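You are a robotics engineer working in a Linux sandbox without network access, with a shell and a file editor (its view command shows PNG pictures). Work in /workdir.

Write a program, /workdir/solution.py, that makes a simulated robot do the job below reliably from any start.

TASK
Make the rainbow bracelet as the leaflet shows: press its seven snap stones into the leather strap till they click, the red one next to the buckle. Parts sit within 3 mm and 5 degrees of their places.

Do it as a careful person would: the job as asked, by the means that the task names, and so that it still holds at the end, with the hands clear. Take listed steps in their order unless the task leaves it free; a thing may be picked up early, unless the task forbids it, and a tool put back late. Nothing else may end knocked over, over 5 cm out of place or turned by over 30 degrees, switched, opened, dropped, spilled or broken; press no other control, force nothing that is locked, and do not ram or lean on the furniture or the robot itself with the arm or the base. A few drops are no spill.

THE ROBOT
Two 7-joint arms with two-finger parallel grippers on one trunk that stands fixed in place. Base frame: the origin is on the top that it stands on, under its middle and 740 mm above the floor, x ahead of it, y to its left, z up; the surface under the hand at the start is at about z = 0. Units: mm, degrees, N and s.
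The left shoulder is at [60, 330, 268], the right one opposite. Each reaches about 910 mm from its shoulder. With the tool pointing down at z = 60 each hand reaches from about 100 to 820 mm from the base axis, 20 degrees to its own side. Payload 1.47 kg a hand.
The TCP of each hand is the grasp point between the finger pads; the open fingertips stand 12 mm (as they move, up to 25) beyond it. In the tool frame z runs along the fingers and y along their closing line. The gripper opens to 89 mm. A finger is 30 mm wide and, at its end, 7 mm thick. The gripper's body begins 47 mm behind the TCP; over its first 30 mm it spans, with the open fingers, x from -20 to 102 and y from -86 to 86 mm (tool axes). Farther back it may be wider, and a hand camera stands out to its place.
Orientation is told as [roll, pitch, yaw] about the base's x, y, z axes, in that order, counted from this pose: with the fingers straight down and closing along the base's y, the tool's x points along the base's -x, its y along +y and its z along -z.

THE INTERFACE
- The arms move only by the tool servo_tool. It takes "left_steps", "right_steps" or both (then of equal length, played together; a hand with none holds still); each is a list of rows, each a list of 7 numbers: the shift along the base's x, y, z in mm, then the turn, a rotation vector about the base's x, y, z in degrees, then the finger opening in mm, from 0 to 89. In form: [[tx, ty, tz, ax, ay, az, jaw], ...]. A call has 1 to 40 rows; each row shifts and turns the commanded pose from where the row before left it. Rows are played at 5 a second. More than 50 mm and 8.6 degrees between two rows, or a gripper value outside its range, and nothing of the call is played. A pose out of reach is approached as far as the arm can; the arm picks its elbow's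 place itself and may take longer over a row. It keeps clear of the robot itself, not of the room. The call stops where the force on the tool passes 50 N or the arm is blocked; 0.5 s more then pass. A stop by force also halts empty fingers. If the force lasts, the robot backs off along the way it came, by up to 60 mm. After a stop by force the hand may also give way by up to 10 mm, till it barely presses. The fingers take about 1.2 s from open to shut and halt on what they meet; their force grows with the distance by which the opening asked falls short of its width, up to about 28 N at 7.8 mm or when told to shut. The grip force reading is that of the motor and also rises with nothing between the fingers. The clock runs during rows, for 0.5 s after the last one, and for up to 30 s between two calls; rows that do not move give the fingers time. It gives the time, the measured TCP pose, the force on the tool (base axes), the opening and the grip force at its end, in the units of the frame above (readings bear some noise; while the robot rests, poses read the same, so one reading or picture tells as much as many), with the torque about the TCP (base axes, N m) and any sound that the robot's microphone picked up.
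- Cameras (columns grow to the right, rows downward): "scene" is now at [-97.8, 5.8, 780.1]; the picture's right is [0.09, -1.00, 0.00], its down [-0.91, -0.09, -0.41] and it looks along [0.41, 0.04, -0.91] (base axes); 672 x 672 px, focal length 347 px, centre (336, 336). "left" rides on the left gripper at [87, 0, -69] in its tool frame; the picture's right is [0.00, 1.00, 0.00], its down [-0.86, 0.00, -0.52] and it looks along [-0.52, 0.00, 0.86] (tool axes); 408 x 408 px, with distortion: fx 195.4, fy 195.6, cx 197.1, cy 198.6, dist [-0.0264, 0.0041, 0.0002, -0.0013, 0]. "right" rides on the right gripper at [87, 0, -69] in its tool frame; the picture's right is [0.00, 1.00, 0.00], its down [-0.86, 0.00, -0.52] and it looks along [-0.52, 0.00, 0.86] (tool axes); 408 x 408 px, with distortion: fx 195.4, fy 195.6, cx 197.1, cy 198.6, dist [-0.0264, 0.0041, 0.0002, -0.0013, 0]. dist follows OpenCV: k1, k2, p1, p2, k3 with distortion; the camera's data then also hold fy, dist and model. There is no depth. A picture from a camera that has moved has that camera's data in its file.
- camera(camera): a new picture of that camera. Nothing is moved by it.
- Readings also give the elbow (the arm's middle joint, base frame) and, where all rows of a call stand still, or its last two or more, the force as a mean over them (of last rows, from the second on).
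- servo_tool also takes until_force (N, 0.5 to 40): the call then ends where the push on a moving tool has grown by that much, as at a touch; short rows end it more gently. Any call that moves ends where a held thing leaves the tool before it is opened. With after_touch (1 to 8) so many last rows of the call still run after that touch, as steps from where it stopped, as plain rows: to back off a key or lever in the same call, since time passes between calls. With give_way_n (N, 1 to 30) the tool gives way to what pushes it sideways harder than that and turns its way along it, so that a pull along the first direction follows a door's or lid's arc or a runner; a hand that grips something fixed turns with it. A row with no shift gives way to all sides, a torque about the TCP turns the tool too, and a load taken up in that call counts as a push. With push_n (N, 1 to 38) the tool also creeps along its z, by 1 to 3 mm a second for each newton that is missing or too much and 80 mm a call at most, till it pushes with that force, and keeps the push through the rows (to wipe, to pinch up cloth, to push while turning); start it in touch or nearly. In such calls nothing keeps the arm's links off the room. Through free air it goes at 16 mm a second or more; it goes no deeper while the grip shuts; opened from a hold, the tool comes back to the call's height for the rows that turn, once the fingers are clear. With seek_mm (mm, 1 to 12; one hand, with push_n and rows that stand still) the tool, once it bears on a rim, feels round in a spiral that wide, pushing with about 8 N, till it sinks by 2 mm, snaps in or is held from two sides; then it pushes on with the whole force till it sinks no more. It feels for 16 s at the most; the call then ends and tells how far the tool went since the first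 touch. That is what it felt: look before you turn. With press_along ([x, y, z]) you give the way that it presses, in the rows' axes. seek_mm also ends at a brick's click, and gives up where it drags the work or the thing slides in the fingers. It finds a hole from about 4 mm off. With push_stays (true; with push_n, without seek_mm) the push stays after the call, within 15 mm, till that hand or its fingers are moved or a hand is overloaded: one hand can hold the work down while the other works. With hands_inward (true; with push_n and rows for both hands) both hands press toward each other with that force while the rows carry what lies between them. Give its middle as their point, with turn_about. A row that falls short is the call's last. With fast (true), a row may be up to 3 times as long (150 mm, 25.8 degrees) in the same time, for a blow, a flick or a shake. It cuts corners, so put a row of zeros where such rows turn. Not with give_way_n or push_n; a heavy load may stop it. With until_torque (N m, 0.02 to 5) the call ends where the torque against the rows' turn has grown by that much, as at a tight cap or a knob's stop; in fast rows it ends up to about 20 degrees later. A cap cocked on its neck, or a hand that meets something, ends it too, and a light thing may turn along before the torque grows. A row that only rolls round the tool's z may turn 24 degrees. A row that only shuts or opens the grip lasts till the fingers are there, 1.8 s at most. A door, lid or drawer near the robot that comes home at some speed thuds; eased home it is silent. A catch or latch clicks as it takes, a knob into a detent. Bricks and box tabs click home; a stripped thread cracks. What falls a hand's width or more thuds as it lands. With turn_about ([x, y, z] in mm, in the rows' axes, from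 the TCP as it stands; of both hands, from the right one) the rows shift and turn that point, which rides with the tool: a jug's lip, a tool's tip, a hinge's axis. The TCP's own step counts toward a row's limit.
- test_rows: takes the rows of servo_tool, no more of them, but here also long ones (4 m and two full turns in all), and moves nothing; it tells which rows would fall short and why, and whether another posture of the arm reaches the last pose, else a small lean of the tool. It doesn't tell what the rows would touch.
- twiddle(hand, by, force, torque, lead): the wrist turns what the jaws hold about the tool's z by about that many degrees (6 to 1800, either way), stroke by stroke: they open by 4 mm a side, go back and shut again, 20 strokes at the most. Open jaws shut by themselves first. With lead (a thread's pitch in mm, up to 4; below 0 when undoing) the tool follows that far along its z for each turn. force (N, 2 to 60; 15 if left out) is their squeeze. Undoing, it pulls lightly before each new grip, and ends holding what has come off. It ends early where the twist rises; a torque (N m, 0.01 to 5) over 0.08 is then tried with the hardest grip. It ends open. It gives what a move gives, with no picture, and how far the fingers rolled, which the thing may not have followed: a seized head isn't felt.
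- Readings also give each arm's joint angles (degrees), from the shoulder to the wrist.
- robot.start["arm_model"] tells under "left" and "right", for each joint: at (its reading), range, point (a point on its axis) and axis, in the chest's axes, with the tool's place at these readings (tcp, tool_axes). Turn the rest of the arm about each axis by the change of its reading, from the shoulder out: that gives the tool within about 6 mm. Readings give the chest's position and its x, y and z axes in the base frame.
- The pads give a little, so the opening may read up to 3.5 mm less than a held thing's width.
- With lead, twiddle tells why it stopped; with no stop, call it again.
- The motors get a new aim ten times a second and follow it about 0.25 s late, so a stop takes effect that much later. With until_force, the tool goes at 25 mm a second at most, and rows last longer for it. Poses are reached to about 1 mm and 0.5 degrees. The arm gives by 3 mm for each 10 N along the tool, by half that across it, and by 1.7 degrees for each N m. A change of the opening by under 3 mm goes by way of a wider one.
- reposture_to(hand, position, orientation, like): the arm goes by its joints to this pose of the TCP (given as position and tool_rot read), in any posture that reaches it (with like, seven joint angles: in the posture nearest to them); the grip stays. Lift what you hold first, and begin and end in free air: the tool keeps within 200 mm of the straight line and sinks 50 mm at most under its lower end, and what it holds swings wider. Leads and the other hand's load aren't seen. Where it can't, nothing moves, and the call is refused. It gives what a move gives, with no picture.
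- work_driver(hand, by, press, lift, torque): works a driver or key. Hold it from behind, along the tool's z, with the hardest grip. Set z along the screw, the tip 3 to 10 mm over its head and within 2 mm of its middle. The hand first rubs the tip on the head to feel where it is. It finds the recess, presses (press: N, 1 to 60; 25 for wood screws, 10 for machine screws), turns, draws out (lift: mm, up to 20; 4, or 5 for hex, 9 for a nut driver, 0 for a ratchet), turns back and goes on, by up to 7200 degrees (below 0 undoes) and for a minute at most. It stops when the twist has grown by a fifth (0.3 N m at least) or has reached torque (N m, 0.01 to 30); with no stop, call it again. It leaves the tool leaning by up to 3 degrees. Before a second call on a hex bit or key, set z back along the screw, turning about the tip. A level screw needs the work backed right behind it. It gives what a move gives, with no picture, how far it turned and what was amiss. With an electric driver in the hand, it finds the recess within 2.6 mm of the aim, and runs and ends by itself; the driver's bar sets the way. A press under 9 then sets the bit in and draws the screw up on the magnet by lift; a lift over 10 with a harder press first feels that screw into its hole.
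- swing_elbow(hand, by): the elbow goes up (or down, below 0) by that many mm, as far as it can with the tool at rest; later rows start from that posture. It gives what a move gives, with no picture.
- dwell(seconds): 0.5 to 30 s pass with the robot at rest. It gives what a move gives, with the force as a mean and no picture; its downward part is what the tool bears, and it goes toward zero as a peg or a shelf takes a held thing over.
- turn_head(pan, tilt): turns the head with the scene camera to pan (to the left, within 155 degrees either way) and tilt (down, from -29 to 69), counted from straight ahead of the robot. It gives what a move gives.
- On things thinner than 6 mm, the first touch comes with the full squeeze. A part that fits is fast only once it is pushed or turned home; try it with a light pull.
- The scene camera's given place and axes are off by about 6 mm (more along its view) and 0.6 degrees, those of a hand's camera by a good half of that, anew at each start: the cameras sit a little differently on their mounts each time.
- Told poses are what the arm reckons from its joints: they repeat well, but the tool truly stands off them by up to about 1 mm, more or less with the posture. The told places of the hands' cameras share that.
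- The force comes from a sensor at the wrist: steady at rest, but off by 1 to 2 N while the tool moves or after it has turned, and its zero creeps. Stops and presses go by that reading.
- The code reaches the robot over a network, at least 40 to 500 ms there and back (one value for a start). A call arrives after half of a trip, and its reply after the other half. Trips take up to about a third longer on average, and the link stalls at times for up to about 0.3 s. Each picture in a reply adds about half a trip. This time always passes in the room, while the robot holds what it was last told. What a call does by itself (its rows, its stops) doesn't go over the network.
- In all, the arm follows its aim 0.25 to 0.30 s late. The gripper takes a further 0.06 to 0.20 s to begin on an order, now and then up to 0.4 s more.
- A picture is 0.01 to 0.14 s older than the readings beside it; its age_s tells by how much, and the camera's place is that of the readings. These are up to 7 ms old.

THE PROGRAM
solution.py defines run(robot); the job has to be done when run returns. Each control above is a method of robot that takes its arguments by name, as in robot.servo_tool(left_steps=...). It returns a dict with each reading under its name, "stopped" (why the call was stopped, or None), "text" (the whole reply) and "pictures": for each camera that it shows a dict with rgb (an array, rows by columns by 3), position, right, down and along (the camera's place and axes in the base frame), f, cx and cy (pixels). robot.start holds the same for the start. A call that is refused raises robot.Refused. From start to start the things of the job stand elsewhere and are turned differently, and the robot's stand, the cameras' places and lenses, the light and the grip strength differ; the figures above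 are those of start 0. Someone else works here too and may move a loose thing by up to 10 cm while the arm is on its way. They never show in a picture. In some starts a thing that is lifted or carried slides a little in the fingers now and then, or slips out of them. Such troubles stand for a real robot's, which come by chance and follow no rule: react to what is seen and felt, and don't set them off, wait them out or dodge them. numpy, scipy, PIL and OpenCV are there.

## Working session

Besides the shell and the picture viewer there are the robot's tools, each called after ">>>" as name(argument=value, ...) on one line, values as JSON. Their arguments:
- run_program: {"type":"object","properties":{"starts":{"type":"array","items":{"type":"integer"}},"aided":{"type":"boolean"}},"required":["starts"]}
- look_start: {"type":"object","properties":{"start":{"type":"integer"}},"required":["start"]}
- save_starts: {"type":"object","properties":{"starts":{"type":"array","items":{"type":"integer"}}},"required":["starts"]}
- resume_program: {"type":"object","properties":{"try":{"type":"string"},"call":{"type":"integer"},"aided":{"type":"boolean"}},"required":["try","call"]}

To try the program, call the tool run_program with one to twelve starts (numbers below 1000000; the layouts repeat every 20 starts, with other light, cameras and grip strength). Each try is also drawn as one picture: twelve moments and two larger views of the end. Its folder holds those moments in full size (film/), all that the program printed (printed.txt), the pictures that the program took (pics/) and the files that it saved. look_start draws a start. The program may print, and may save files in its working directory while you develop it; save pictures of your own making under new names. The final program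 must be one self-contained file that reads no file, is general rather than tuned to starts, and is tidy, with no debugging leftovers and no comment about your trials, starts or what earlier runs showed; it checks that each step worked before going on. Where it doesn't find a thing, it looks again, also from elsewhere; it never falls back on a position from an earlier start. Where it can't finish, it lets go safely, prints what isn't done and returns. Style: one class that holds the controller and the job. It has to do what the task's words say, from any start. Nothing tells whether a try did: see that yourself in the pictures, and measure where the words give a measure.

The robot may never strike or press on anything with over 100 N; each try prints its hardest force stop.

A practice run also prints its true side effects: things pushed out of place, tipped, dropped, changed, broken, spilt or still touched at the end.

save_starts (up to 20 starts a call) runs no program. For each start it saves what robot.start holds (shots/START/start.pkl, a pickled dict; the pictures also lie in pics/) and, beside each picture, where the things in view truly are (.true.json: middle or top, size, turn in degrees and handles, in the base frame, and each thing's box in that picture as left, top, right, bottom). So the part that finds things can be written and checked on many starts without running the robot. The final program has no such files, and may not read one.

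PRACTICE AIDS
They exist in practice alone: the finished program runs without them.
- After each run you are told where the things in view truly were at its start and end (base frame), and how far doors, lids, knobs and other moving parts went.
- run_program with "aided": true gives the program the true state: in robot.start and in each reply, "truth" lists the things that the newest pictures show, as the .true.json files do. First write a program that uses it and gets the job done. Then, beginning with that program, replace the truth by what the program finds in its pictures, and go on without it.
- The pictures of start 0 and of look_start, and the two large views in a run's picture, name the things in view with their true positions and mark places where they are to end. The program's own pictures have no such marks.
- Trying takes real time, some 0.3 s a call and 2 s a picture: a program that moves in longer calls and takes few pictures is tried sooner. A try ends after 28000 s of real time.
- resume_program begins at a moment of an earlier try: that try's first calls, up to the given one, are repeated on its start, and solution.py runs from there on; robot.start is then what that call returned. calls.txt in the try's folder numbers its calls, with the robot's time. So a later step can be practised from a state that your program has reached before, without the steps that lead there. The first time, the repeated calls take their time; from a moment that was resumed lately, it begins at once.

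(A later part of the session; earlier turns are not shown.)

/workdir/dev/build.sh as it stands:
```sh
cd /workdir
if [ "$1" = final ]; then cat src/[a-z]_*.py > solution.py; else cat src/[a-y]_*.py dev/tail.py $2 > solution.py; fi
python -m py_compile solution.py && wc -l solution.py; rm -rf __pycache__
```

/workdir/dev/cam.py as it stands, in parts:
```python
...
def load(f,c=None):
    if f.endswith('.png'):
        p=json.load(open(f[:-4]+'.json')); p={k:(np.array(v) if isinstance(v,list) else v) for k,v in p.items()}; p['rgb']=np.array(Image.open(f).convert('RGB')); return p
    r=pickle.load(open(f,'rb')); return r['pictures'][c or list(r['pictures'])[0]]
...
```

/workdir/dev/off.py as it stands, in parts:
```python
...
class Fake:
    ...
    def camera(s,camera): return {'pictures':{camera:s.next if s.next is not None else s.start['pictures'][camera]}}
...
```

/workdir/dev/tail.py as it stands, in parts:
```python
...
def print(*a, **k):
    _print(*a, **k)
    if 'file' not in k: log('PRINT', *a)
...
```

```bash
cd /workdir; grep -n -E "PRINT|STOP|ATTEMPT|PLAN|MEASURE" runs/014_start21/log.txt | grep -v "push on" | cut -c1-260 | head -120
```

```text
26:ATTEMPT red
33:MEASURE red right at [257.5  15.2  12. ] [255.   14.6   9.2] [0. 0. 0.] 0 [19.1 14.4] TRUE [255.0, 14.0, 8.0] tilt 0
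77:PLAN red right hold [-6.   0.  21.4] 0 grip [249.   14.6  30.6   0.    0.  359.4] set [181.2 218.2  48.3   0.    0.  209.4] cost 13 True cpu 0.5
90:PRINT Setting the red stone: there is no way to its place
96:  #109 t115.6 r 40r [  0.   0. -40.] {'until_force': 3.0} p [249.4, 14.3, 30.3] [-0.1, -0.1, -0.6] F [-0.1, -0.4, 0.8] gap 20.1  STOP stopped in row 11 (right hand): the force on the tool changed by as much as was asked; the commanded pose now lies on the r
99:ATTEMPT red
106:MEASURE red right at [249.4  14.3  12. ] [255.3  13.9   9.2] [0. 0. 0.] 0 [18.2 15.7] TRUE [255.0, 14.0, 8.0] tilt 0
144:PLAN red right hold [ 6.   0.  21.4] 0 grip [249.4  13.2  30.6   0.    0.  186.9] set [176.7 209.2  48.3   0.    0.  276.9] cost 14 True cpu 0.4
161:PRINT Setting the red stone: there is no way to its place
166:  #181 t172.9 r 40r [  0.   0. -40.] {'until_force': 3.0} p [249.5, 13.4, 30.8] [0.0, 0.0, -173.3] F [0.3, 0.0, 0.3] gap 20.1  STOP stopped in row 11 (right hand): the force on the tool changed by as much as was asked; the commanded pose now lies on the ro
169:ATTEMPT red
177:MEASURE red left at [249.5  13.4  12. ] [255.4  13.7   9.2] [0. 0. 0.] 0 [3.6 4.1] TRUE [255.0, 14.0, 8.0] tilt 0
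178:PLAN red left hold [ 6.   0.  21.4] 0 grip [249.4  13.7  30.6   0.    0.  180.1] set [254.  -50.   30.6   0.    0.  180. ] cost 11 False cpu 0.4
195:  #213 t216.7 l 18r [  0.   0. -18.] {'until_force': 3.0} p [254.5, -50.3, 30.6] [0.0, 0.0, -179.9] F [0.2, 0.5, 0.3] gap 20.1  STOP stopped in row 12 (left hand): the force on the tool changed by as much as was asked; the commanded pose now lies on the ro
198:ATTEMPT red
205:MEASURE red left at [254.5 -50.3  12. ] [260.  -51.    9.2] [0. 0. 0.] 0 [3.1 3.6] TRUE [260.0, -51.0, 8.0] tilt 0
206:PLAN red left hold [-0.5  0.  21.7] -10 grip [261.6 -54.9  30.5   9.2   3.8 112.6] set [174.8 210.9  48.2  10.    0.   90.1] cost 30 True cpu 0.1
219:  #238 t251.3 l 18r [  0.   0. -18.] {'until_force': 3.0} p [174.7, 209.8, 48.2] [0.3, -9.7, 90.3] F [0.0, -1.1, -2.6] gap 19.8 HEARD snap STOP stopped in row 11 (left hand): the force on the tool changed by as much as was asked; the commanded pose now lie
226:ATTEMPT orange
233:MEASURE orange left at [344.6 137.4  20. ] [344.3 139.9  13.2] [0. 0. 0.] 0 [2.2 2.7] TRUE [345.0, 140.0, 12.0] tilt 0
279:PLAN orange right hold [ 0.   0.  21.4] 0 grip [344.3 139.9  34.6   0.    0.  262.6] set [174.9 190.1  48.3   0.    0.  270.1] cost 10 True cpu 0.6
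288:PRINT INJECTED aim orange 4.6
292:  #319 t311.2 r 18r [  0.   0. -18.] {'until_force': 3.0} p [176.1, 186.0, 51.7] [0.0, 0.2, -89.9] F [0.1, 0.3, 0.1] gap 19.8  STOP stopped in row 7 (right hand): the force on the tool changed by as much as was asked; the commanded pose now lies on the row
293:  #320 t313.6 r 9r [ 0.  0. -9.] {'until_force': 11.0} p [176.4, 186.8, 51.7] [0.2, -0.1, -90.0] F [0.3, -0.3, 1.2] gap 19.8  STOP stopped in row 8 (right hand): the force on the tool changed by as much as was asked; the commanded pose now lies on the row'
296:  #323 t319.0 r 18r [  0.   0. -18.] {'until_force': 3.0} p [175.9, 184.0, 52.0] [-0.4, -0.1, -89.9] F [0.0, 0.0, 0.7] gap 19.8  STOP stopped in row 9 (right hand): the force on the tool changed by as much as was asked; the commanded pose now lies on the r
297:  #324 t321.4 r 9r [ 0.  0. -9.] {'until_force': 11.0} p [176.1, 184.5, 52.0] [-0.4, -0.1, -89.9] F [0.2, -0.1, 1.0] gap 19.8  STOP stopped in row 8 (right hand): the force on the tool changed by as much as was asked; the commanded pose now lies on the row
300:  #327 t326.5 r 18r [  0.   0. -18.] {'until_force': 3.0} p [176.5, 187.9, 51.6] [0.1, -0.1, -89.9] F [-0.1, 0.0, 0.5] gap 19.8  STOP stopped in row 8 (right hand): the force on the tool changed by as much as was asked; the commanded pose now lies on the r
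307:ATTEMPT yellow
314:MEASURE yellow right at [260.  144.1  12. ] [258.5 142.5   9.2] [0. 0. 0.] 0 [14.1 19.1] TRUE [259.0, 142.0, 8.0] tilt 0
315:PLAN yellow right hold [11.   0.  21.4] 0 grip [247.5 142.6  30.6   0.    0.  179.4] set [175.4 154.2  48.3   0.    0.  269.4] cost 21 True cpu 0.2
327:PRINT Setting the yellow stone: INJECTED drop at [229.4 144.9  81.1]
331:ATTEMPT yellow
345:MEASURE yellow right at [229.6 145.4  12. ] [257.5 128.4  10. ] [93.1  3.2  0. ] 93 [ 5.6 37.4  7.6] TRUE [257.0, 129.0, 10.0] tilt 90
346:PRINT Setting the yellow stone: no grip reaches it
348:ATTEMPT yellow
362:MEASURE yellow left at [257.6 125.    9.8] NONE TRUE [238.0, 154.0, 10.0] tilt 90
371:MEASURE yellow left at [295.7 189.6  13.2] NONE TRUE [238.0, 154.0, 10.0] tilt 90
376:MEASURE yellow left at [345.2  90.2  13.2] NONE TRUE [238.0, 154.0, 10.0] tilt 90
381:MEASURE yellow left at [345.3 189.4  13.2] NONE TRUE [238.0, 154.0, 10.0] tilt 90
396:MEASURE yellow left at [241.1 154.8  12. ] [237.8 153.7  10. ] [-34.9  84.3   0. ] 91 [15.8  6.9 21.3] TRUE [238.0, 154.0, 10.0] tilt 90
397:PLAN yellow left hold [-8.4  0.  20.6] 80 grip [249.2 158.4  28.6  -4.3  10.4 202.5] set [268.4 -51.8  31.7  10.4 -38.6 195. ] cost 47 False cpu 1.2
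410:  #455 t505.3 l 18r [  0.   0. -18.] {'until_force': 3.0} p [268.9, -52.3, 30.1] [-0.2, 39.9, -165.1] F [-0.5, 0.0, 0.7] gap 19.8  STOP stopped in row 13 (left hand): the force on the tool changed by as much as was asked; the commanded pose now lies on the
413:ATTEMPT yellow
420:MEASURE yellow left at [284.4 -48.1  12. ] [267.  -53.    9.2] [0. 0. 0.] 0 [2.6 3.1] TRUE [267.0, -53.0, 8.0] tilt 0
421:PLAN yellow left hold [-0.5  0.  21.7] -10 grip [268.6 -56.9  30.5   9.2   3.8 112.6] set [174.9 160.9  48.2  10.    0.   90.1] cost 15 True cpu 0.2
433:  #479 t538.7 l 18r [  0.   0. -18.] {'until_force': 3.0} p [174.7, 160.9, 47.9] [-0.1, -10.1, 90.2] F [-0.4, 0.5, -0.8] gap 20.1 HEARD snap STOP stopped in row 11 (left hand): the force on the tool changed by as much as was asked; the commanded pose now l
434:  #480 t540.6 l 9r [ 0.  0. -9.] {'until_force': 11.0} p [174.8, 160.9, 47.9] [0.3, -10.2, 90.2] F [-0.6, 0.0, 0.5] gap 20.1  STOP stopped in row 5 (left hand): the force on the tool changed by as much as was asked; the commanded pose now lies on the row's
440:ATTEMPT green
447:MEASURE green left at [275.7 322.2  12. ] [274.  321.8   9.2] [0. 0. 0.] 0 [4.5 4.4] TRUE [274.0, 322.0, 8.0] tilt 0
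448:PLAN green left hold [-6.   0.  21.4] 0 grip [279.8 320.3  30.6   0.    0.  165.1] set [175.  134.1  48.3   0.    0.   90.1] cost 14 True cpu 0.2
459:PRINT Setting the green stone: INJECTED drop at [258.9 283.4  80.7]
463:ATTEMPT green
468:MEASURE green left at [259.3 282.7  12. ] NONE TRUE [284.0, 339.0, 8.0] tilt 180
486:MEASURE green left at [285.6 338.6  12. ] [283.3 339.    6.8] [180.   0.   0.] 180 [1.1 2.9 2.6] TRUE [284.0, 339.0, 8.0] tilt 180
487:PRINT Setting the green stone: no grip reaches it
489:ATTEMPT green
500:MEASURE green left at [283.3 339.    3.4] [283.2 339.1   6.8] [180.   0.   0.] 180 [2.6 2.5 2.9] TRUE [284.0, 339.0, 8.0] tilt 180
501:PRINT Setting the green stone: no grip reaches it
503:ATTEMPT green
514:MEASURE green left at [283.2 339.1   3.4] [283.5 339.    6.8] [180.   0.   0.] 180 [1.8 3.7 4.4] TRUE [284.0, 339.0, 8.0] tilt 180
515:PRINT Setting the green stone: no grip reaches it
517:ATTEMPT green
525:MEASURE green right at [283.5 339.    3.4] [285.2 338.8   6.8] [180.   0.   0.] 180 [0.9 1.5] TRUE [284.0, 339.0, 8.0] tilt 180
526:PRINT Setting the green stone: no grip reaches it
528:ATTEMPT green
538:MEASURE green right at [285.2 338.8   3.4] [285.1 339.8   6.8] [180.   0.   0.] 180 [2.4 1. ] TRUE [284.0, 339.0, 8.0] tilt 180
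539:PRINT Setting the green stone: no grip reaches it
541:ATTEMPT green
548:MEASURE green right at [285.1 339.8   3.4] [285.1 339.    6.8] [180.   0.   0.] 180 [1.3 1.7] TRUE [284.0, 339.0, 8.0] tilt 180
549:PRINT Setting the green stone: no grip reaches it
551:ATTEMPT green
566:MEASURE green left at [285.1 339.    3.4] [283.6 338.8   6.8] [180.   0.   0.] 180 [1.2 4.5 4. ] TRUE [284.0, 339.0, 8.0] tilt 180
567:PRINT Setting the green stone: no grip reaches it
569:ATTEMPT green
580:MEASURE green left at [283.6 338.8   3.4] [283.4 339.    6.8] [180.   0.   0.] 180 [4.  1.4 3.2] TRUE [284.0, 339.0, 8.0] tilt 180
581:PRINT Setting the green stone: no grip reaches it
583:ATTEMPT green
594:MEASURE green left at [283.4 339.    3.4] [283.7 339.3   6.8] [180.   0.   0.] 180 [0.9 3.1 2.3] TRUE [284.0, 339.0, 8.0] tilt 180
595:PRINT Setting the green stone: no grip reaches it
597:ATTEMPT green
605:MEASURE green right at [283.7 339.3   3.4] [285.  339.1   6.8] [180.   0.   0.] 180 [1.5 2.2] TRUE [284.0, 339.0, 8.0] tilt 180
606:PRINT Setting the green stone: no grip reaches it
608:ATTEMPT green
618:MEASURE green right at [285.  339.1   3.4] [285.1 339.2   6.8] [180.   0.   0.] 180 [1.7 1.6] TRUE [284.0, 339.0, 8.0] tilt 180
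619:PRINT Setting the green stone: no grip reaches it
621:ATTEMPT teal
628:MEASURE teal right at [366.1 -58.2  12. ] [366.5 -58.2   9.2] [0. 0. 0.] 0 [28.3 14.6] TRUE [366.0, -58.0, 8.0] tilt 0
629:PLAN teal right hold [ 0.   0.  21.4] 0 grip [366.5 -58.2  30.6   0.    0.  261.9] set [175.1 115.2  48.3   0.    0.  261.9] cost 1 True cpu 0.2
641:PRINT INJECTED aim teal -3.5
647:  #685 t861.3 r 18r [  0.   0. -18.] {'until_force': 3.0} p [175.4, 119.3, 52.1] [0.0, 0.0, -97.9] F [0.0, 0.2, 0.9] gap 20.1  STOP stopped in row 7 (right hand): the force on the tool changed by as much as was asked; the commanded pose now lies on the row
648:  #686 t863.7 r 9r [ 0.  0. -9.] {'until_force': 11.0} p [175.9, 119.8, 52.1] [-0.1, 0.3, -98.0] F [-0.3, -0.1, 1.3] gap 20.1  STOP stopped in row 8 (right hand): the force on the tool changed by as much as was asked; the commanded pose now lies on the row
651:  #689 t869.3 r 18r [  0.   0. -18.] {'until_force': 3.0} p [175.2, 116.1, 48.5] [0.0, -0.3, -98.0] F [1.2, -0.5, -2.0] gap 20.1 HEARD snap STOP stopped in row 11 (right hand): the force on the tool changed by as much as was asked; the commanded pose now l
652:  #690 t871.3 r 9r [ 0.  0. -9.] {'until_force': 11.0} p [175.2, 116.1, 48.5] [-0.1, -0.3, -98.0] F [0.8, -1.1, 0.1] gap 20.1  STOP stopped in row 6 (right hand): the force on the tool changed by as much as was asked; the commanded pose now lies on the row
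658:ATTEMPT blue
668:MEASURE blue right at [234.9 212.6  12. ] [235.  212.8   9.2] [0. 0. 0.] 0 [ 9.2 13.3] TRUE [234.0, 212.0, 8.0] tilt 0
669:PLAN blue right hold [ 0.   0.  21.4] 0 grip [235.  212.8  30.6   0.    0.  179.4] set [174.8  90.2  48.3   0.    0.  269.4] cost 12 True cpu 0.2
680:PRINT Setting the blue stone: INJECTED drop at [204.7 150.5  80.4]
684:ATTEMPT blue
697:MEASURE blue right at [204.4 151.3  26. ] NONE TRUE [258.0, 256.0, 8.0] tilt 25
712:MEASURE blue left at [258.6 255.9  12. ] [257.9 255.5   9.5] [-21.6  10.6   0. ] 24 [ 5.3  3.2 10.6] TRUE [258.0, 256.0, 8.0] tilt 25
714:PLAN blue right hold [-4.7  0.  22.6] 30 grip [256.6 259.2  32.3  -1.2 -11.7 223.8] set [309.9 -55.1  31.2  21.2 -21.2 225. ] cost 46 False cpu 1.1
726:  #769 t977.5 r 8r [  2.6  -6.6 -39.4] {'until_force': 6.0} p [250.1, 34.3, 90.0] [-0.5, 34.0, -119.4] F [-4.7, -0.3, -19.2] gap 18.6  STOP stopped in row 2 (right hand): the force on the tool passed its limit at 57 N (the readings are from after the stop)
727:PRINT Setting the blue stone: stopped in row 2 (right hand): the force on the tool passed its limit at 57 N (the readings are from after the stop); the commanded pose is now the measured one
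728:  #770 t978.9 r 4r [ 0.  0. 10.]  p [263.6, 50.2, 96.7] [-1.9, 35.4, -120.5] F [25.1, -19.2, -22.7] gap 18.6  STOP stopped in row 1 (right hand): the force on the tool passed its limit at 53 N (the readings are from after the stop); the commanded pose is n
732:  #775 t989.1 r 40r [  0.   0. -40.] {'until_force': 3.0} p [257.4, 260.1, 34.8] [9.1, 7.7, -135.2] F [0.2, 0.0, 0.4] gap 19.8  STOP stopped in row 9 (right hand): the force on the tool changed by as much as was asked; the commanded pose now lies on the ro
735:ATTEMPT blue
747:MEASURE blue left at [262.6 259.6  12. ] [256.9 254.2   9.5] [-20.9  10.2   0. ] 23 [5.  2.4 3.8] TRUE [257.0, 254.0, 8.0] tilt 25
749:PLAN blue right hold [-0.9  0.  22.1] -20 grip [253.2 258.2  31.  -11.6  -7.7 388.9] set [301.9 -47.8  29.7  -5.2 -19.3 345. ] cost 54 False cpu 0.8
762:  #809 t1051.3 r 18r [  0.   0. -18.] {'until_force': 3.0} p [302.1, -47.5, 28.9] [0.0, -20.3, -14.9] F [0.1, 0.0, 0.6] gap 20.1  STOP stopped in row 11 (right hand): the force on the tool changed by as much as was asked; the commanded pose now lies on the
765:ATTEMPT blue
772:MEASURE blue right at [310.5 -49.7  12. ] [310.8 -50.1   9.2] [0. 0. 0.] 0 [21.8 15.9] TRUE [311.0, -50.0, 8.0] tilt 0
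773:PLAN blue right hold [ 0.   0.  21.4] 0 grip [310.8 -50.1  30.6   0.    0.  299.4] set [174.8  90.2  48.3   0.    0.  269.4] cost 9 True cpu 0.2
786:  #834 t1086.1 r 18r [  0.   0. -18.] {'until_force': 3.0} p [175.0, 90.4, 48.3] [0.2, 0.0, -90.7] F [-0.7, 0.9, -1.4] gap 20.1 HEARD snap STOP stopped in row 11 (right hand): the force on the tool changed by as much as was asked; the commanded pose now li
787:  #835 t1088.3 r 9r [ 0.  0. -9.] {'until_force': 11.0} p [175.0, 90.4, 48.3] [0.2, 0.1, -90.7] F [-0.4, 0.0, 0.1] gap 20.1  STOP stopped in row 7 (right hand): the force on the tool changed by as much as was asked; the commanded pose now lies on the row's
793:ATTEMPT purple
800:MEASURE purple right at [232.8  71.1  12. ] [232.1  70.8   9.2] [0. 0. 0.] 0 [16. 13.] TRUE [233.0, 71.0, 8.0] tilt 0
801:PLAN purple right hold [ 0.   0.  21.4] 0 grip [232.1  70.8  30.6   0.    0.  179.4] set [174.6  65.2  48.3   0.    0.  269.4] cost 13 True cpu 0.2
813:PRINT Setting the purple stone: INJECTED drop at [209.1  68.4  80. ]
817:ATTEMPT purple
824:MEASURE purple right at [209.   68.8  12. ] [259.9  81.3   9.2] [0. 0. 0.] 0 [ 4.4 17. ] TRUE [259.0, 81.0, 8.0] tilt 0
```

```bash
cd /workdir; bash dev/build.sh final
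```

```text
1157 solution.py
```

```bash
cd /workdir; sed -n '70,98p;712,735p' runs/014_start21/log.txt | cut -c1-330; ls runs/014_start21; grep -n -E "^ *(76[5-9]|77[0-2])" runs/014_start21/calls.txt | cut -c1-300
```

```text
  #83 test 7r right hand would fall short: row 5, 6, 7 (row 5: the arm would meet the other arm; short by 11.0 mm and 4.0 degrees; no clear posture reaches the last pose from here; it 
  #84 test 8r right hand would fall short: row 6, 7, 8 (row 6: the arm would meet the other arm; short by 12.0 mm and 0.0 degrees; no clear posture reaches the last pose from here; it 
  #85 test 8r right hand would fall short: row 6, 7, 8 (row 6: the arm would meet the other arm; short by 11.0 mm and 0.0 degrees; no clear posture reaches the last pose from here; it 
  #86 test 8r right hand would fall short: row 6, 7, 8 (row 6: the arm would meet the other arm; short by 24.0 mm and 16.0 degrees; no clear posture reaches the last pose from here; it
  #87 test 7r right hand would fall short: row 5, 6, 7 (row 5: the arm would meet the other arm; short by 11.0 mm and 4.0 degrees; no clear posture reaches the last pose from here; it 
  #88 test 8r right hand would fall short: row 6, 7, 8 (row 6: the arm would meet the other arm; short by 11.0 mm and 1.0 degrees; no clear posture reaches the last pose from here; it 
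  #89 test 8r right hand would fall short: row 6, 7, 8 (row 6: the arm would meet the other arm; short by 14.0 mm and 1.0 degrees; no clear posture reaches the last pose from here; it 
PLAN red right hold [-6.   0.  21.4] 0 grip [249.   14.6  30.6   0.    0.  359.4] set [181.2 218.2  48.3   0.    0.  209.4] cost 13 True cpu 0.5
  #92 t93.7 r 4r [ 34.2 116.9  10.8]  p [249.4, 14.4, 85.7] [-0.2, 0.4, -0.6] F [-0.2, -0.5, 0.2] gap 26.2  
  #94 camera {'camera': 'right'} 
  fit [255.   14.2   9.2] 0 [2.4] [290.1]
  #95 t98.0 r 8r [ -0.4   0.2 -39.9] {'until_force': 6.0} p [248.1, 13.9, 44.8] [-0.1, -0.1, -0.2] F [0.1, -0.1, -0.2] gap 26.2  
  #96 t99.1 r 1r [0.7 0.3 0.6]  p [248.9, 14.5, 46.2] [-0.1, -0.1, -0.2] F [0.1, 0.0, 0.1] gap 26.2  
  #97 t100.7 r 4r [  0.1  -0.3 -15.6] {'until_force': 6.0} p [249.2, 14.3, 30.1] [-0.1, -0.1, -0.6] F [-0.1, 0.2, 0.2] gap 26.2  
  #98 t102.2 r 1r [0. 0. 0.]  p [249.1, 14.3, 30.1] [-0.1, -0.1, -0.6] F [-0.3, 0.2, 0.2] gap 20.1  
  #99 t103.8 r 4r [ 0.   0.  50.7]  p [249.0, 14.4, 81.0] [-0.1, -0.1, -0.6] F [-0.1, 0.0, -0.1] gap 20.1  
HELD red [-5.9 -0.  20.9]
  #100 test 3r right hand would fall short: row 3 (row 3: the arm would meet the other arm; short by 4.0 mm and 3.0 degrees; another posture of the arm reaches the last pose)
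  #101 test 4r right hand would fall short: row 4 (row 4: the arm would meet the other arm; short by 10.0 mm and 0.0 degrees; another posture of the arm reaches the last pose)
  #102 test 5r right hand would fall short: row 5 (row 5: the arm would meet the other arm; short by 12.0 mm and 0.0 degrees; another posture of the arm reaches the last pose)
PRINT Setting the red stone: there is no way to its place
  #103 t106.4 r 4r [ 0.  0. 10.]  p [249.4, 14.1, 91.1] [-0.1, -0.1, -0.6] F [-0.4, 0.0, -0.1] gap 20.1  
  #105 t107.8 r 1r [ -0.3   0.2 -10.3]  p [248.9, 14.9, 81.2] [-0.1, -0.1, -0.6] F [-0.2, 0.1, 0.1] gap 20.1  
  #106 t110.4 r 9r [  0.2  -0.6 -42.1] {'until_force': 6.0} p [248.6, 13.6, 38.6] [-0.1, -0.1, -0.6] F [-0.2, 0.0, -0.6] gap 20.1  
  #107 t111.5 r 1r [0.4 0.6 0.4]  p [249.6, 14.4, 38.5] [-0.1, -0.1, -0.6] F [0.0, -0.1, -0.5] gap 20.1  
  #108 t112.5 r 1r [-0.4 -0.1  0.5]  p [248.5, 14.6, 39.6] [-0.1, -0.1, -0.6] F [0.2, 0.2, -0.2] gap 20.1  
  #109 t115.6 r 40r [  0.   0. -40.] {'until_force': 3.0} p [249.4, 14.3, 30.3] [-0.1, -0.1, -0.6] F [-0.1, -0.4, 0.8] gap 20.1  STOP stopped in row 11 (right hand): the force on the tool changed by as much as was asked; the commanded pose now lies on the row's line, as far along as 
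  #110 t117.4 r 1r [0. 0. 0.]  p [249.3, 14.2, 30.3] [-0.1, -0.1, -0.6] F [-0.1, -0.3, 0.3] gap 27.0  
  #111 t119.0 r 4r [ 0.  0. 55.]  p [249.2, 14.4, 85.3] [0.2, -0.2, -0.5] F [-0.5, -0.3, 0.2] gap 27.0  
MEASURE blue left at [258.6 255.9  12. ] [257.9 255.5   9.5] [-21.6  10.6   0. ] 24 [ 5.3  3.2 10.6] TRUE [258.0, 256.0, 8.0] tilt 25
  #754 t954.8 l 24r [ 64.1 267.3 265.4]  p [301.0, 399.0, 340.8] [0.2, 0.4, 179.7] F [-0.3, 0.6, -0.8] gap 27.0  
PLAN blue right hold [-4.7  0.  22.6] 30 grip [256.6 259.2  32.3  -1.2 -11.7 223.8] set [309.9 -55.1  31.2  21.2 -21.2 225. ] cost 46 False cpu 1.1
  #758 t960.8 r 21r [ -54.4  659.9 -254.8]  p [244.8, 260.1, 86.4] [8.6, 7.5, -136.0] F [0.0, 0.1, 0.6] gap 27.0  
  #760 camera {'camera': 'right'} 
  fit [258.4 256.4   9.5] 24 [0.7] [297.9]
  #761 t965.3 r 9r [  9.2   0.8 -39.3] {'until_force': 6.0} p [253.9, 261.3, 47.3] [9.3, 7.6, -135.5] F [-0.3, -0.2, 0.3] gap 27.0  
  #762 t966.4 r 1r [ 0.2 -0.7 -0.3]  p [254.2, 259.8, 47.4] [9.3, 7.6, -135.5] F [0.2, -0.3, 0.3] gap 27.0  
  #763 t967.4 r 1r [-0.   0.5 -0.3]  p [253.8, 261.0, 46.4] [9.3, 7.6, -135.5] F [0.2, 0.1, 0.0] gap 27.0  
  #764 t968.9 r 3r [  3.4  -0.9 -14.1] {'until_force': 6.0} p [257.7, 260.0, 32.5] [9.4, 7.6, -135.5] F [-0.3, 0.0, 0.3] gap 27.0  
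  #765 t970.3 r 1r [0. 0. 0.]  p [257.6, 259.8, 32.7] [9.0, 7.9, -135.5] F [-0.1, 0.0, 0.3] gap 19.8  
  #766 t972.8 r 4r [ 0.   0.  47.6]  p [257.8, 259.8, 79.9] [8.9, 7.3, -135.5] F [-0.1, 0.0, 0.2] gap 19.8  
HELD blue [-5.  -0.  22.9]
  #768 t976.3 r 10r [  52.1 -314.9   -2.5]  p [307.3, -48.5, 79.9] [-0.2, 30.6, -134.5] F [-2.7, 10.0, 3.0] gap 19.8  
  #769 t977.5 r 8r [  2.6  -6.6 -39.4] {'until_force': 6.0} p [250.1, 34.3, 90.0] [-0.5, 34.0, -119.4] F [-4.7, -0.3, -19.2] gap 18.6  STOP stopped in row 2 (right hand): the force on the tool passed its limit at 57 N (the readings are from after the stop); the commanded pose is now the me
PRINT Setting the blue stone: stopped in row 2 (right hand): the force on the tool passed its limit at 57 N (the readings are from after the stop); the commanded pose is now the measured one
  #770 t978.9 r 4r [ 0.  0. 10.]  p [263.6, 50.2, 96.7] [-1.9, 35.4, -120.5] F [25.1, -19.2, -22.7] gap 18.6  STOP stopped in row 1 (right hand): the force on the tool passed its limit at 53 N (the readings are from after the stop); the commanded pose is now the me
  #772 t982.6 r 7r [ -6.  209.6 -16.4]  p [270.8, 243.3, 82.0] [10.9, 8.0, -137.6] F [0.0, -0.2, -0.1] gap 19.8  
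  #773 t985.5 r 10r [-13.2  16.5 -40.3] {'until_force': 6.0} p [257.5, 259.9, 42.4] [9.0, 7.7, -135.2] F [0.2, 0.2, 0.0] gap 19.8  
  #774 t986.5 r 1r [ 0.1 -0.1 -0.6]  p [257.6, 259.8, 42.1] [9.0, 7.7, -135.2] F [0.1, 0.2, -0.4] gap 19.8  
  #775 t989.1 r 40r [  0.   0. -40.] {'until_force': 3.0} p [257.4, 260.1, 34.8] [9.1, 7.7, -135.2] F [0.2, 0.0, 0.4] gap 19.8  STOP stopped in row 9 (right hand): the force on the tool changed by as much as was asked; the commanded pose now lies on the row's line, as far along as t
  #776 t990.4 r 1r [0. 0. 0.]  p [257.4, 260.1, 34.6] [9.1, 7.7, -135.2] F [0.1, 0.0, 0.1] gap 26.2  
  #777 t992.0 r 4r [ 0.  0. 55.]  p [257.4, 259.5, 90.0] [9.0, 7.7, -135.2] F [-0.2, -0.4, -0.1] gap 26.2  
ATTEMPT blue
calls.txt
film
film.png
log.txt
meta.pkl
pics
printed.txt
solution.py
765:765 970.3 s servo_tool
766:766 972.8 s servo_tool
767:767 973.1 s test_rows
768:768 976.3 s servo_tool
769:769 977.5 s servo_tool
770:770 978.9 s servo_tool
771:771 979.7 s test_rows
772:772 982.6 s servo_tool
```

```bash
cd /workdir; grep -A1 STOCK runs/014_start21/log.txt | cut -c1-400 | head -20; cat runs/014_start21/printed.txt | tail -30 | cut -c1-300; python - <<'E'
import pickle
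M=pickle.load(open('runs/014_start21/meta.pkl','rb'))
k=max(M)
for n,t in M[k]['T'].items(): print(n,{a:b for a,b in t.items() if a not in('box',)})
print(M[760]['state'])
E
```

```text
STOCK [171. 140.   0.] pad [316. 141.   0.] leaf [array([ 421., -463.,    0.]), array([419., 137.,   0.])] bare 2610 
    {'red': array([253.7,  15.6,  12. ]), 'orange': array([338., 140.,  20.]), 'yellow': array([254.7, 141.8,  12. ]), 'green': array([269.3, 320.4,  12. ]), 'teal': array([362.3, -57.2,  12. ]), 'blue': array([230.4, 211.5,  12. ]), 'purple': array([228.9,  71.8,  12. ])} spares [array([290.8, 189.7,  13.2]), array([339.9, 189.7,  13.2]), array([340.8,  90.7,  13.2])]
--
STOCK [175.3 140.2  -0.6] pad [321. 140.   0.] leaf [array([423., 135.,   0.]), array([ 423., -465.,    0.])] bare 2631 
    {'red': array([257.5,  15.2,  12. ]), 'orange': array([342.8, 139.4,  20. ]), 'yellow': array([259.3, 141.6,  12. ]), 'green': array([274.9, 320.6,  12. ]), 'teal': array([366.1, -58.2,  12. ]), 'blue': array([235.2, 211.6,  12. ]), 'purple': array([233. ,  71.7,  12. ])} spares [array([295.6, 189.6,  13.2]), array([345.4,  90. ,  13.2]), array([345. , 189.2,  13.2])]
--
STOCK [175.  140.1   0.1] pad [321. 140.   0.] leaf [array([423., 135.,   0.]), array([ 423. , -463. ,   -0.8])] bare 2712 
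    {'green': array([274.5, 321.1,  12. ]), 'teal': array([365.5, -57.7,  12. ]), 'blue': array([235.2, 211.6,  12. ]), 'purple': array([233. ,  71.7,  12. ])} spares [array([295.7, 189.6,  13.2]), array([345.2,  90.2,  13.2]), array([345.3, 189.4,  13.2])]
--
STOCK [175.  140.1   0.1] pad [321. 140.   0.] leaf [array([423., 135.,   0.]), array([ 423. , -463. ,   -0.8])] bare 2739 
    {'teal': array([366.1, -58.2,  12. ]), 'blue': array([235.2, 211.6,  12. ]), 'purple': array([233. ,  71.7,  12. ])} spares [array([295.5, 189.7,  13.2]), array([345.3,  90. ,  13.2]), array([345.3, 189.4,  13.2])]
--
STOCK [175.3 140.2  -0.6] pad [321. 140.   0.] leaf [array([ 423. , -463. ,   -0.8]), array([423., 135.,   0.])] bare 2852 
    {'purple': array([233. ,  71.7,  12. ]), 'green': array([285.1, 339.2,   3.4]), 'blue': array([258.6, 255.9,  12. ])} spares [array([295.6, 189.7,  13.2]), array([345.4,  90. ,  13.2]), array([345.1, 189.4,  13.2])]
Setting the red stone: there is no way to its place
Setting the red stone: there is no way to its place
INJECTED aim orange 4.6
Setting the yellow stone: INJECTED drop at [229.4 144.9  81.1]
Setting the yellow stone: no grip reaches it
Setting the green stone: INJECTED drop at [258.9 283.4  80.7]
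Setting the green stone: no grip reaches it
Setting the green stone: no grip reaches it
Setting the green stone: no grip reaches it
Setting the green stone: no grip reaches it
Setting the green stone: no grip reaches it
Setting the green stone: no grip reaches it
Setting the green stone: no grip reaches it
Setting the green stone: no grip reaches it
Setting the green stone: no grip reaches it
Setting the green stone: no grip reaches it
Setting the green stone: no grip reaches it
INJECTED aim teal -3.5
Setting the blue stone: INJECTED drop at [204.7 150.5  80.4]
Setting the blue stone: stopped in row 2 (right hand): the force on the tool passed its limit at 57 N (the readings are from after the stop); the commanded pose is now the measured one
Setting the purple stone: INJECTED drop at [209.1  68.4  80. ]
Not snapped in: green.
clock 1170.5 calls 894 pics 115 tests 336
red {'name': 'red snap stone', 'centre': [175.0, 215.0, 26.0], 'size': [20.0, 20.0, 16.0], 'yaw': 97.0, 'tilt': 0, 'foot_top_z': [18.0, 34.0]}
orange {'name': 'orange snap stone', 'centre': [175.0, 190.0, 26.0], 'size': [20.0, 20.0, 16.0], 'yaw': -82.0, 'tilt': 0, 'foot_top_z': [18.0, 34.0]}
yellow {'name': 'yellow snap stone', 'centre': [175.0, 165.0, 26.0], 'size': [20.0, 20.0, 16.0], 'yaw': -152.0, 'tilt': 0, 'foot_top_z': [18.0, 34.0]}
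green {'name': 'green snap stone', 'centre': [284.0, 339.0, 8.0], 'size': [20.0, 20.0, 16.0], 'yaw': 175.0, 'tilt': 180, 'foot_top_z': [0.0, 16.0]}
teal {'name': 'teal snap stone', 'centre': [175.0, 115.0, 26.0], 'size': [20.0, 20.0, 16.0], 'yaw': -96.0, 'tilt': 0, 'foot_top_z': [18.0, 34.0]}
blue {'name': 'blue snap stone', 'centre': [175.0, 90.0, 26.0], 'size': [20.0, 20.0, 16.0], 'yaw': 118.0, 'tilt': 0, 'foot_top_z': [18.0, 34.0]}
purple {'name': 'purple snap stone', 'centre': [175.0, 65.0, 26.0], 'size': [20.0, 20.0, 16.0], 'yaw': 17.0, 'tilt': 0, 'foot_top_z': [18.0, 34.0]}
letter {'name': 'letter v punch', 'centre': [287.0, -319.0, 16.0], 'size': [16.0, 26.0, 23.0], 'yaw': 90.0, 'tilt': 0, 'foot_top_z': [4.0, 27.0]}
black {'name': 'black snap stone', 'centre': [345.0, 90.0, 12.0], 'size': [20.0, 20.0, 16.0], 'yaw': -90.0, 'tilt': 0, 'foot_top_z': [4.0, 20.0]}
leaflet {'name': 'leaflet', 'centre': [517.0, 134.0, 133.0], 'size': [420.0, 193.0, 265.0], 'yaw': -90.0, 'tilt': 0, 'foot_top_z': [0.0, 265.0]}
white {'name': 'white snap stone', 'centre': [345.0, 190.0, 12.0], 'size': [20.0, 20.0, 16.0], 'yaw': -90.0, 'tilt': 0, 'foot_top_z': [4.0, 20.0]}
pink {'name': 'pink snap stone', 'centre': [295.0, 190.0, 12.0], 'size': [20.0, 20.0, 16.0], 'yaw': -90.0, 'tilt': 0, 'foot_top_z': [4.0, 20.0]}
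star {'name': 'star punch', 'centre': [343.0, -319.0, 16.0], 'size': [16.0, 26.0, 23.0], 'yaw': -96.0, 'tilt': 0, 'foot_top_z': [4.0, 27.0]}
snap {'name': 'snap display pad', 'centre': [320.0, 140.0, 4.0], 'size': [260.0, 100.0, 8.0], 'yaw': -90.0, 'tilt': 0, 'foot_top_z': [0.0, 8.0]}
heart {'name': 'heart punch', 'centre': [287.0, -370.0, 16.0], 'size': [16.0, 26.0, 23.0], 'yaw': -86.0, 'tilt': 0, 'foot_top_z': [4.0, 27.0]}
type {'name': 'type tray', 'centre': [315.0, -370.0, 6.0], 'size': [280.0, 135.0, 11.0], 'yaw': -90.0, 'tilt': 0, 'foot_top_z': [0.0, 11.0]}
{'stopped': None, 'clock': 962.1, 'left_position': [300.9, 398.9, 340.9], 'left_tool_rot': [0.1, 0.4, 179.5], 'left_force': [-0.1, 0.4, -0.3], 'left_torque': [-0.06, -0.02, 0.0], 'left_finger_gap': 27.0, 'left_grip_force': 0.1, 'left_joint angles': [-145.5, 55.1, 151.9, 133.9, -23.0, 96.8, 14.0], 'left_elbow': [-102.0, 471.2, 474.1], 'right_position': [244.9, 259.7, 86.3], 'right_tool_rot': [8.6, 7.6, -136.0], 'right_force': [-0.2, 0.1, 0.2], 'right_torque': [0.0, -0.02, 0.0], 'right_finger_gap': 27.0, 'right_grip_force': 0.0, 'right_joint angles': [46.6, 43.1, 38.9, 89.2, -43.2, 60.9, 57.2], 'right_elbow': [194.2, -140.0, 453.9], 'chest position': [-0.0, 0.1, 268.1], 'chest axes': [[1.0, 0.0, 0.0], [0.0, 1.0, 0.0], [0.0, 0.0, 1.0]], 'head pan, tilt': [0.1, 64.9], 'arm_model': {'left': {'at': [38.86, -41.09, -22.3, 129.43, -14.45, 89.53, -158.17], 'range': [[-175.0, 175.0], [-116.0, 118.0], [-175.0, 175.0], [-3.0, 181.0], [-175.0, 175.0], [-95.0, 178.0], [-175.0, 175.0]], 'point': [[60.0, 330.0, 0.0], [60.0, 330.0, 0.0], [-90.0, 450.8, 220.9], [-49.0, 443.4, 252.8], [276.8, 333.8, 324.7], [276.8, 333.8, 324.7], [347.3, 305.6, 227.7]], 'axis': [[0.0, 0.0, -1.0], [0.6274, 0.7787, 0.0], [0.5118, -0.4124, -0.7536],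 [0.3578, 0.8999, -0.2494], [-0.9283, 0.3716, 0.009], [0.3716, 0.9284, 0.0002], [0.0007, -0.0005, 1.0]], 'slides': [False, False, False, False, False, False, False], 'tcp': [347.2, 305.7, 77.9], 'tool_axes': [[-1.0, -0.0002, 0.0007], [-0.0002, 1.0, 0.0005], [-0.0007, 0.0005, -1.0]]}, 'right': {'at': [48.6, -17.36, -11.28, 122.43, -3.4, 74.65, -141.27], 'range': [[-175.0, 175.0], [-116.0, 118.0], [-175.0, 175.0], [-3.0, 181.0], [-175.0, 175.0], [-95.0, 178.0], [-175.0, 175.0]], 'point': [[60.0, -330.0, 0.0], [60.0, -330.0, 0.0], [2.2, -395.6, 279.7], [42.4, -365.5, 295.1], [318.9, -149.7, 278.9], [318.9, -149.7, 278.9], [378.1, -102.0, 181.9]], 'axis': [[0.0, 0.0, 1.0], [-0.7501, 0.6613, 0.0], [-0.1973, -0.2238, 0.9545], [-0.6121, 0.7886, 0.0584], [0.7521, 0.6034, -0.2649], [-0.6255, 0.7802, 0.0012], [-0.0009, 0.0009, -1.0]], 'slides': [False, False, False, False, False, False, False], 'tcp': [378.0, -101.9, 32.1], 'tool_axes': [[-1.0, 0.0002, 0.0009], [0.0002, 1.0, 0.0009], [-0.0009, 0.0009, -1.0]]}}, 'left_mean force': [-0.01, 0.54, -0.14], 'right_mean force': [-0.05, -0.01, 0.17], "left joints allow a turn about the tool's z of": [260.0, -180.0], 'every row is in reach': '', "right joints allow a turn about the tool's z of": [130.0, -240.0], 'taken': '', 'right hand would fall short': "row 3 (row 3: the arm would meet the robot's body; short by 35.0 mm and 0.0 degrees; no clear posture reaches the last pose from here; it does with the tool turned by [10.0, 11.0, 0.0] degrees about the base axes)", 'stopped in row 11 (right hand)': "the force on the tool changed by as much as was asked; the commanded pose now lies on the row's line, as far along as the tool got", 'stopped in row 12 (left hand)': "the force on the tool changed by as much as was asked; the commanded pose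 now lies on the row's line, as far along as the tool got", 'heard': 'snap', 'stopped in row 11 (left hand)': "the force on the tool changed by as much as was asked; the commanded pose now lies on the row's line, as far along as the tool got", 'left hand would fall short': 'row 5, 6 (row 5: joint 1, 7 at its end (1 is at the shoulder); short by 2.0 mm and 4.0 degrees; another posture of the arm reaches the last pose)', 'stopped in row 7 (right hand)': "the force on the tool changed by as much as was asked; the commanded pose now lies on the row's line, as far along as the tool got", 'stopped in row 8 (right hand)': "the force on the tool changed by as much as was asked; the commanded pose now lies on the row's line, as far along as the tool got", 'stopped in row 9 (right hand)': "the force on the tool changed by as much as was asked; the commanded pose now lies on the row's line, as far along as the tool got", 'stopped in row 13 (left hand)': "the force on the tool changed by as much as was asked; the commanded pose now lies on the row's line, as far along as the tool got", 'stopped in row 5 (left hand)': "the force on the tool changed by as much as was asked; the commanded pose now lies on the row's line, as far along as the tool got", 'stopped in row 6 (right hand)': "the force on the tool changed by as much as was asked; the commanded pose now lies on the row's line, as far along as the tool got"}
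```

View /workdir/runs/014_start21/film.png

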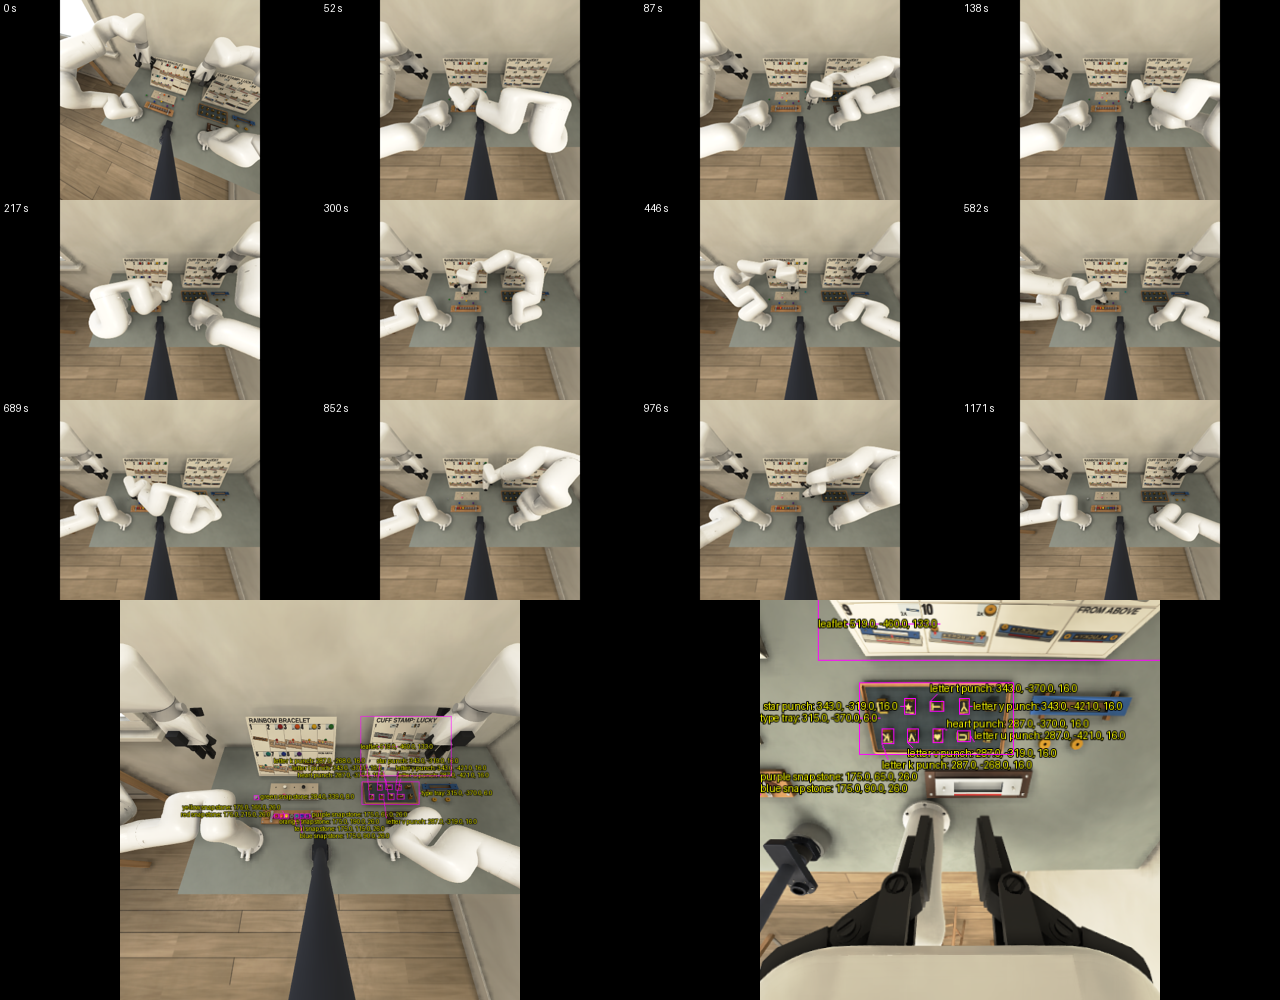

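```bash
cd /workdir; ls runs/014_start21/film; ls runs/014_start21/pics | head; cat runs/014_start21/pics/$(ls runs/014_start21/pics | grep scene | grep true | head -1) 2>/dev/null | head -c 1500
```

```text
00_0s.png
01_52s.png
02_87s.png
03_138s.png
04_217s.png
05_300s.png
06_446s.png
07_582s.png
08_689s.png
09_852s.png
10_976s.png
11_1171s.png
000_left.json
000_left.png
000_right.json
000_right.png
000_scene.json
000_scene.png
011_scene.json
011_scene.png
016_left.json
016_left.png
```

View /workdir/runs/014_start21/film/10_976s.png

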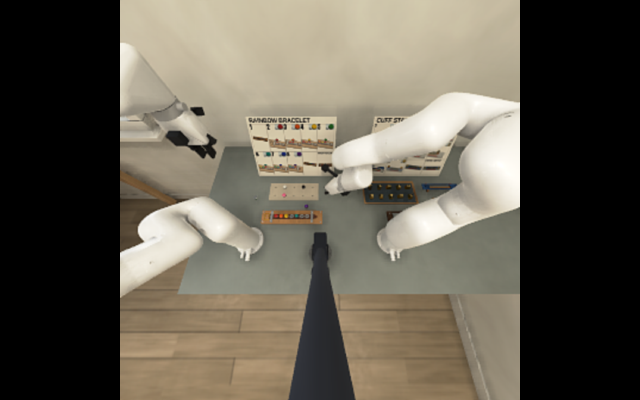

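```bash
cd /workdir; cp solution.py final_candidate.py; cat > solution.py <<'E'
def show(tag, r):
    print(tag, r['clock'], r['right_position'], r['right_tool_rot'], 'F', r['right_force'], r['right_torque'], 'J', r['right_joint angles'], 'E', r['right_elbow'], (r['stopped'] or '')[:300])
def run(robot):
    show('start', robot.start)
    for i in range(3):
        show('dwell', robot.dwell(seconds=0.5))
    robot.camera(camera='left'); robot.camera(camera='right'); robot.camera(camera='scene')
    for i in range(8):
        show('down', robot.servo_tool(right_steps=[[0.3, -0.8, -4.9, 0, 0, 0, 0]], until_force=6))
E
```

```text
(no output)
```

>>> resume_program(try="014_start21", call=768, aided=true)

```text
start 21: the program ran to its end; ended at 991 s after 14 calls; force stops 1, the hardest at 58 N; side effects: none; picture: runs/015_start21/film.png
truly, at the start (base frame, mm): red snap stone middle [255.0, 14.0, 8.0], turned 118.0 degrees; orange snap stone middle [345.0, 140.0, 12.0], turned -90.0 degrees; yellow snap stone middle [259.0, 142.0, 8.0], turned -112.0 degrees; green snap stone middle [274.0, 322.0, 8.0], turned 130.0 degrees; teal snap stone middle [366.0, -58.0, 8.0], turned -96.0 degrees; blue snap stone middle [234.0, 212.0, 8.0], turned 146.0 degrees; purple snap stone middle [233.0, 71.0, 8.0], turned -51.0 degrees; letter l punch middle [343.0, -268.0, 16.0], turned 90.0 degrees; letter k punch middle [287.0, -268.0, 16.0], turned -90.0 degrees; black snap stone middle [345.0, 90.0, 12.0], turned -90.0 degrees; leaflet middle [517.0, 134.0, 133.0], turned -90.0 degrees; white snap stone middle [345.0, 190.0, 12.0], turned -90.0 degrees; pink snap stone middle [295.0, 190.0, 12.0], turned -90.0 degrees; star punch middle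 [343.0, -319.0, 16.0], turned -96.0 degrees; letter v punch middle [287.0, -319.0, 16.0], turned 90.0 degrees; snap display pad middle [320.0, 140.0, 4.0], turned -90.0 degrees
truly, at the end (base frame, mm): red snap stone middle [175.0, 215.0, 26.0], turned 97.0 degrees; orange snap stone middle [175.0, 190.0, 26.0], turned -82.0 degrees; yellow snap stone middle [175.0, 165.0, 26.0], turned -152.0 degrees; green snap stone middle [284.0, 339.0, 8.0], turned 175.0 degrees; teal snap stone middle [175.0, 115.0, 26.0], turned -96.0 degrees; purple snap stone middle [233.0, 71.0, 8.0], turned -51.0 degrees; black snap stone middle [345.0, 90.0, 12.0], turned -90.0 degrees; snap display pad middle [320.0, 140.0, 4.0], turned -90.0 degrees; pink snap stone middle [295.0, 190.0, 12.0], turned -90.0 degrees; white snap stone middle [345.0, 190.0, 12.0], turned -90.0 degrees; leaflet middle [517.0, 134.0, 133.0], turned -90.0 degrees; letter k punch middle [287.0, -268.0, 16.0], turned -90.0 degrees; letter l punch middle [343.0, -268.0, 16.0], turned 90.0 degrees; letter v punch middle [287.0, -319.0, 16.0], turned 90.0 degrees; star punch middle [343.0, -319.0, 16.0], turned -96.0 degrees; heart punch middle [287.0, -370.0, 16.0], turned -86.0 degrees
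start 976.3 [307.3, -48.4, 80.0] [-0.2, 30.6, -134.5] F [-2.7, 10.0, 3.0] [-0.91, -0.12, -0.33] J [21.4, -1.3, 21.0, 146.1, -153.9, -5.0, 151.5] E [93.0, -297.1, 561.9] 
dwell 978.1 [259.0, 60.0, 133.8] [1.7, 40.6, -120.0] F [-25.3, 34.3, 22.7] [-3.57, -1.17, -2.39] J [30.4, -3.6, 27.2, 140.7, -148.4, -2.2, 147.8] E [72.0, -295.2, 563.2] stopped (right hand): the force on the tool passed its limit at 58 N (the readings are from after the stop); the commanded pose is now the measured one
dwell 979.4 [236.6, 50.5, 117.1] [1.9, 38.4, -117.8] F [-22.5, 4.7, -6.8] [-0.17, -2.06, -1.41] J [31.4, -3.7, 28.4, 143.2, -148.8, -1.9, 148.0] E [70.1, -294.0, 563.1] 
dwell 980.7 [257.7, 56.8, 121.1] [1.0, 39.9, -119.5] F [0.5, -0.1, -0.4] [0.04, 0.02, 0.04] J [34.9, -1.6, 23.9, 140.2, -156.9, -1.4, 156.1] E [81.1, -290.1, 562.1] 
down 983.1 [257.0, 58.8, 121.9] [0.9, 40.0, -119.3] F [-0.1, 0.2, 0.0] [-0.03, -0.01, -0.02] J [35.1, -1.5, 24.0, 140.1, -157.1, -1.4, 156.3] E [81.0, -288.9, 562.0] stopped in row 1 (right hand): the held thing left the tool; the commanded pose is now the measured one
down 984.2 [257.1, 57.9, 117.3] [0.9, 40.0, -119.3] F [-0.2, 0.0, 0.0] [0.0, -0.02, -0.02] J [35.4, -0.9, 23.9, 140.3, -158.5, -0.6, 157.7] E [83.1, -287.0, 562.0] 
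down 985.2 [257.5, 57.2, 111.6] [0.9, 40.0, -119.4] F [0.2, 0.1, 0.4] [-0.04, 0.04, 0.02] J [35.6, -0.1, 24.0, 140.5, -159.7, 0.4, 158.9] E [86.0, -285.1, 561.1] 
down 986.3 [258.0, 56.3, 107.4] [0.9, 40.0, -119.3] F [-0.1, 0.3, -0.2] [-0.02, -0.01, -0.03] J [35.7, 0.4, 24.1, 140.8, -160.6, 1.2, 159.8] E [87.9, -282.8, 560.9] 
down 987.3 [258.0, 55.4, 102.0] [0.9, 40.0, -119.4] F [0.0, 0.0, 0.1] [-0.01, 0.01, 0.0] J [35.7, 1.1, 24.2, 141.1, -161.4, 2.3, 160.5] E [91.0, -281.2, 559.9] 
down 989.2 [258.4, 54.8, 97.6] [0.9, 40.0, -119.3] F [-0.1, 0.3, -0.2] [-0.03, -0.02, -0.02] J [35.6, 1.7, 24.3, 141.4, -162.0, 3.0, 161.0] E [93.0, -279.9, 559.9] 
down 990.2 [258.3, 53.8, 93.4] [0.9, 40.0, -119.3] F [0.0, -0.4, -0.1] [0.05, -0.01, 0.02] J [35.5, 2.2, 24.4, 141.6, -162.6, 3.9, 161.5] E [95.9, -278.0, 558.9] 
down 991.2 [258.5, 53.3, 88.1] [0.9, 40.0, -119.3] F [0.2, 0.2, 0.1] [-0.03, 0.04, 0.02] J [35.4, 3.0, 24.6, 141.9, -163.0, 4.8, 161.7] E [99.0, -276.0, 558.0]
```

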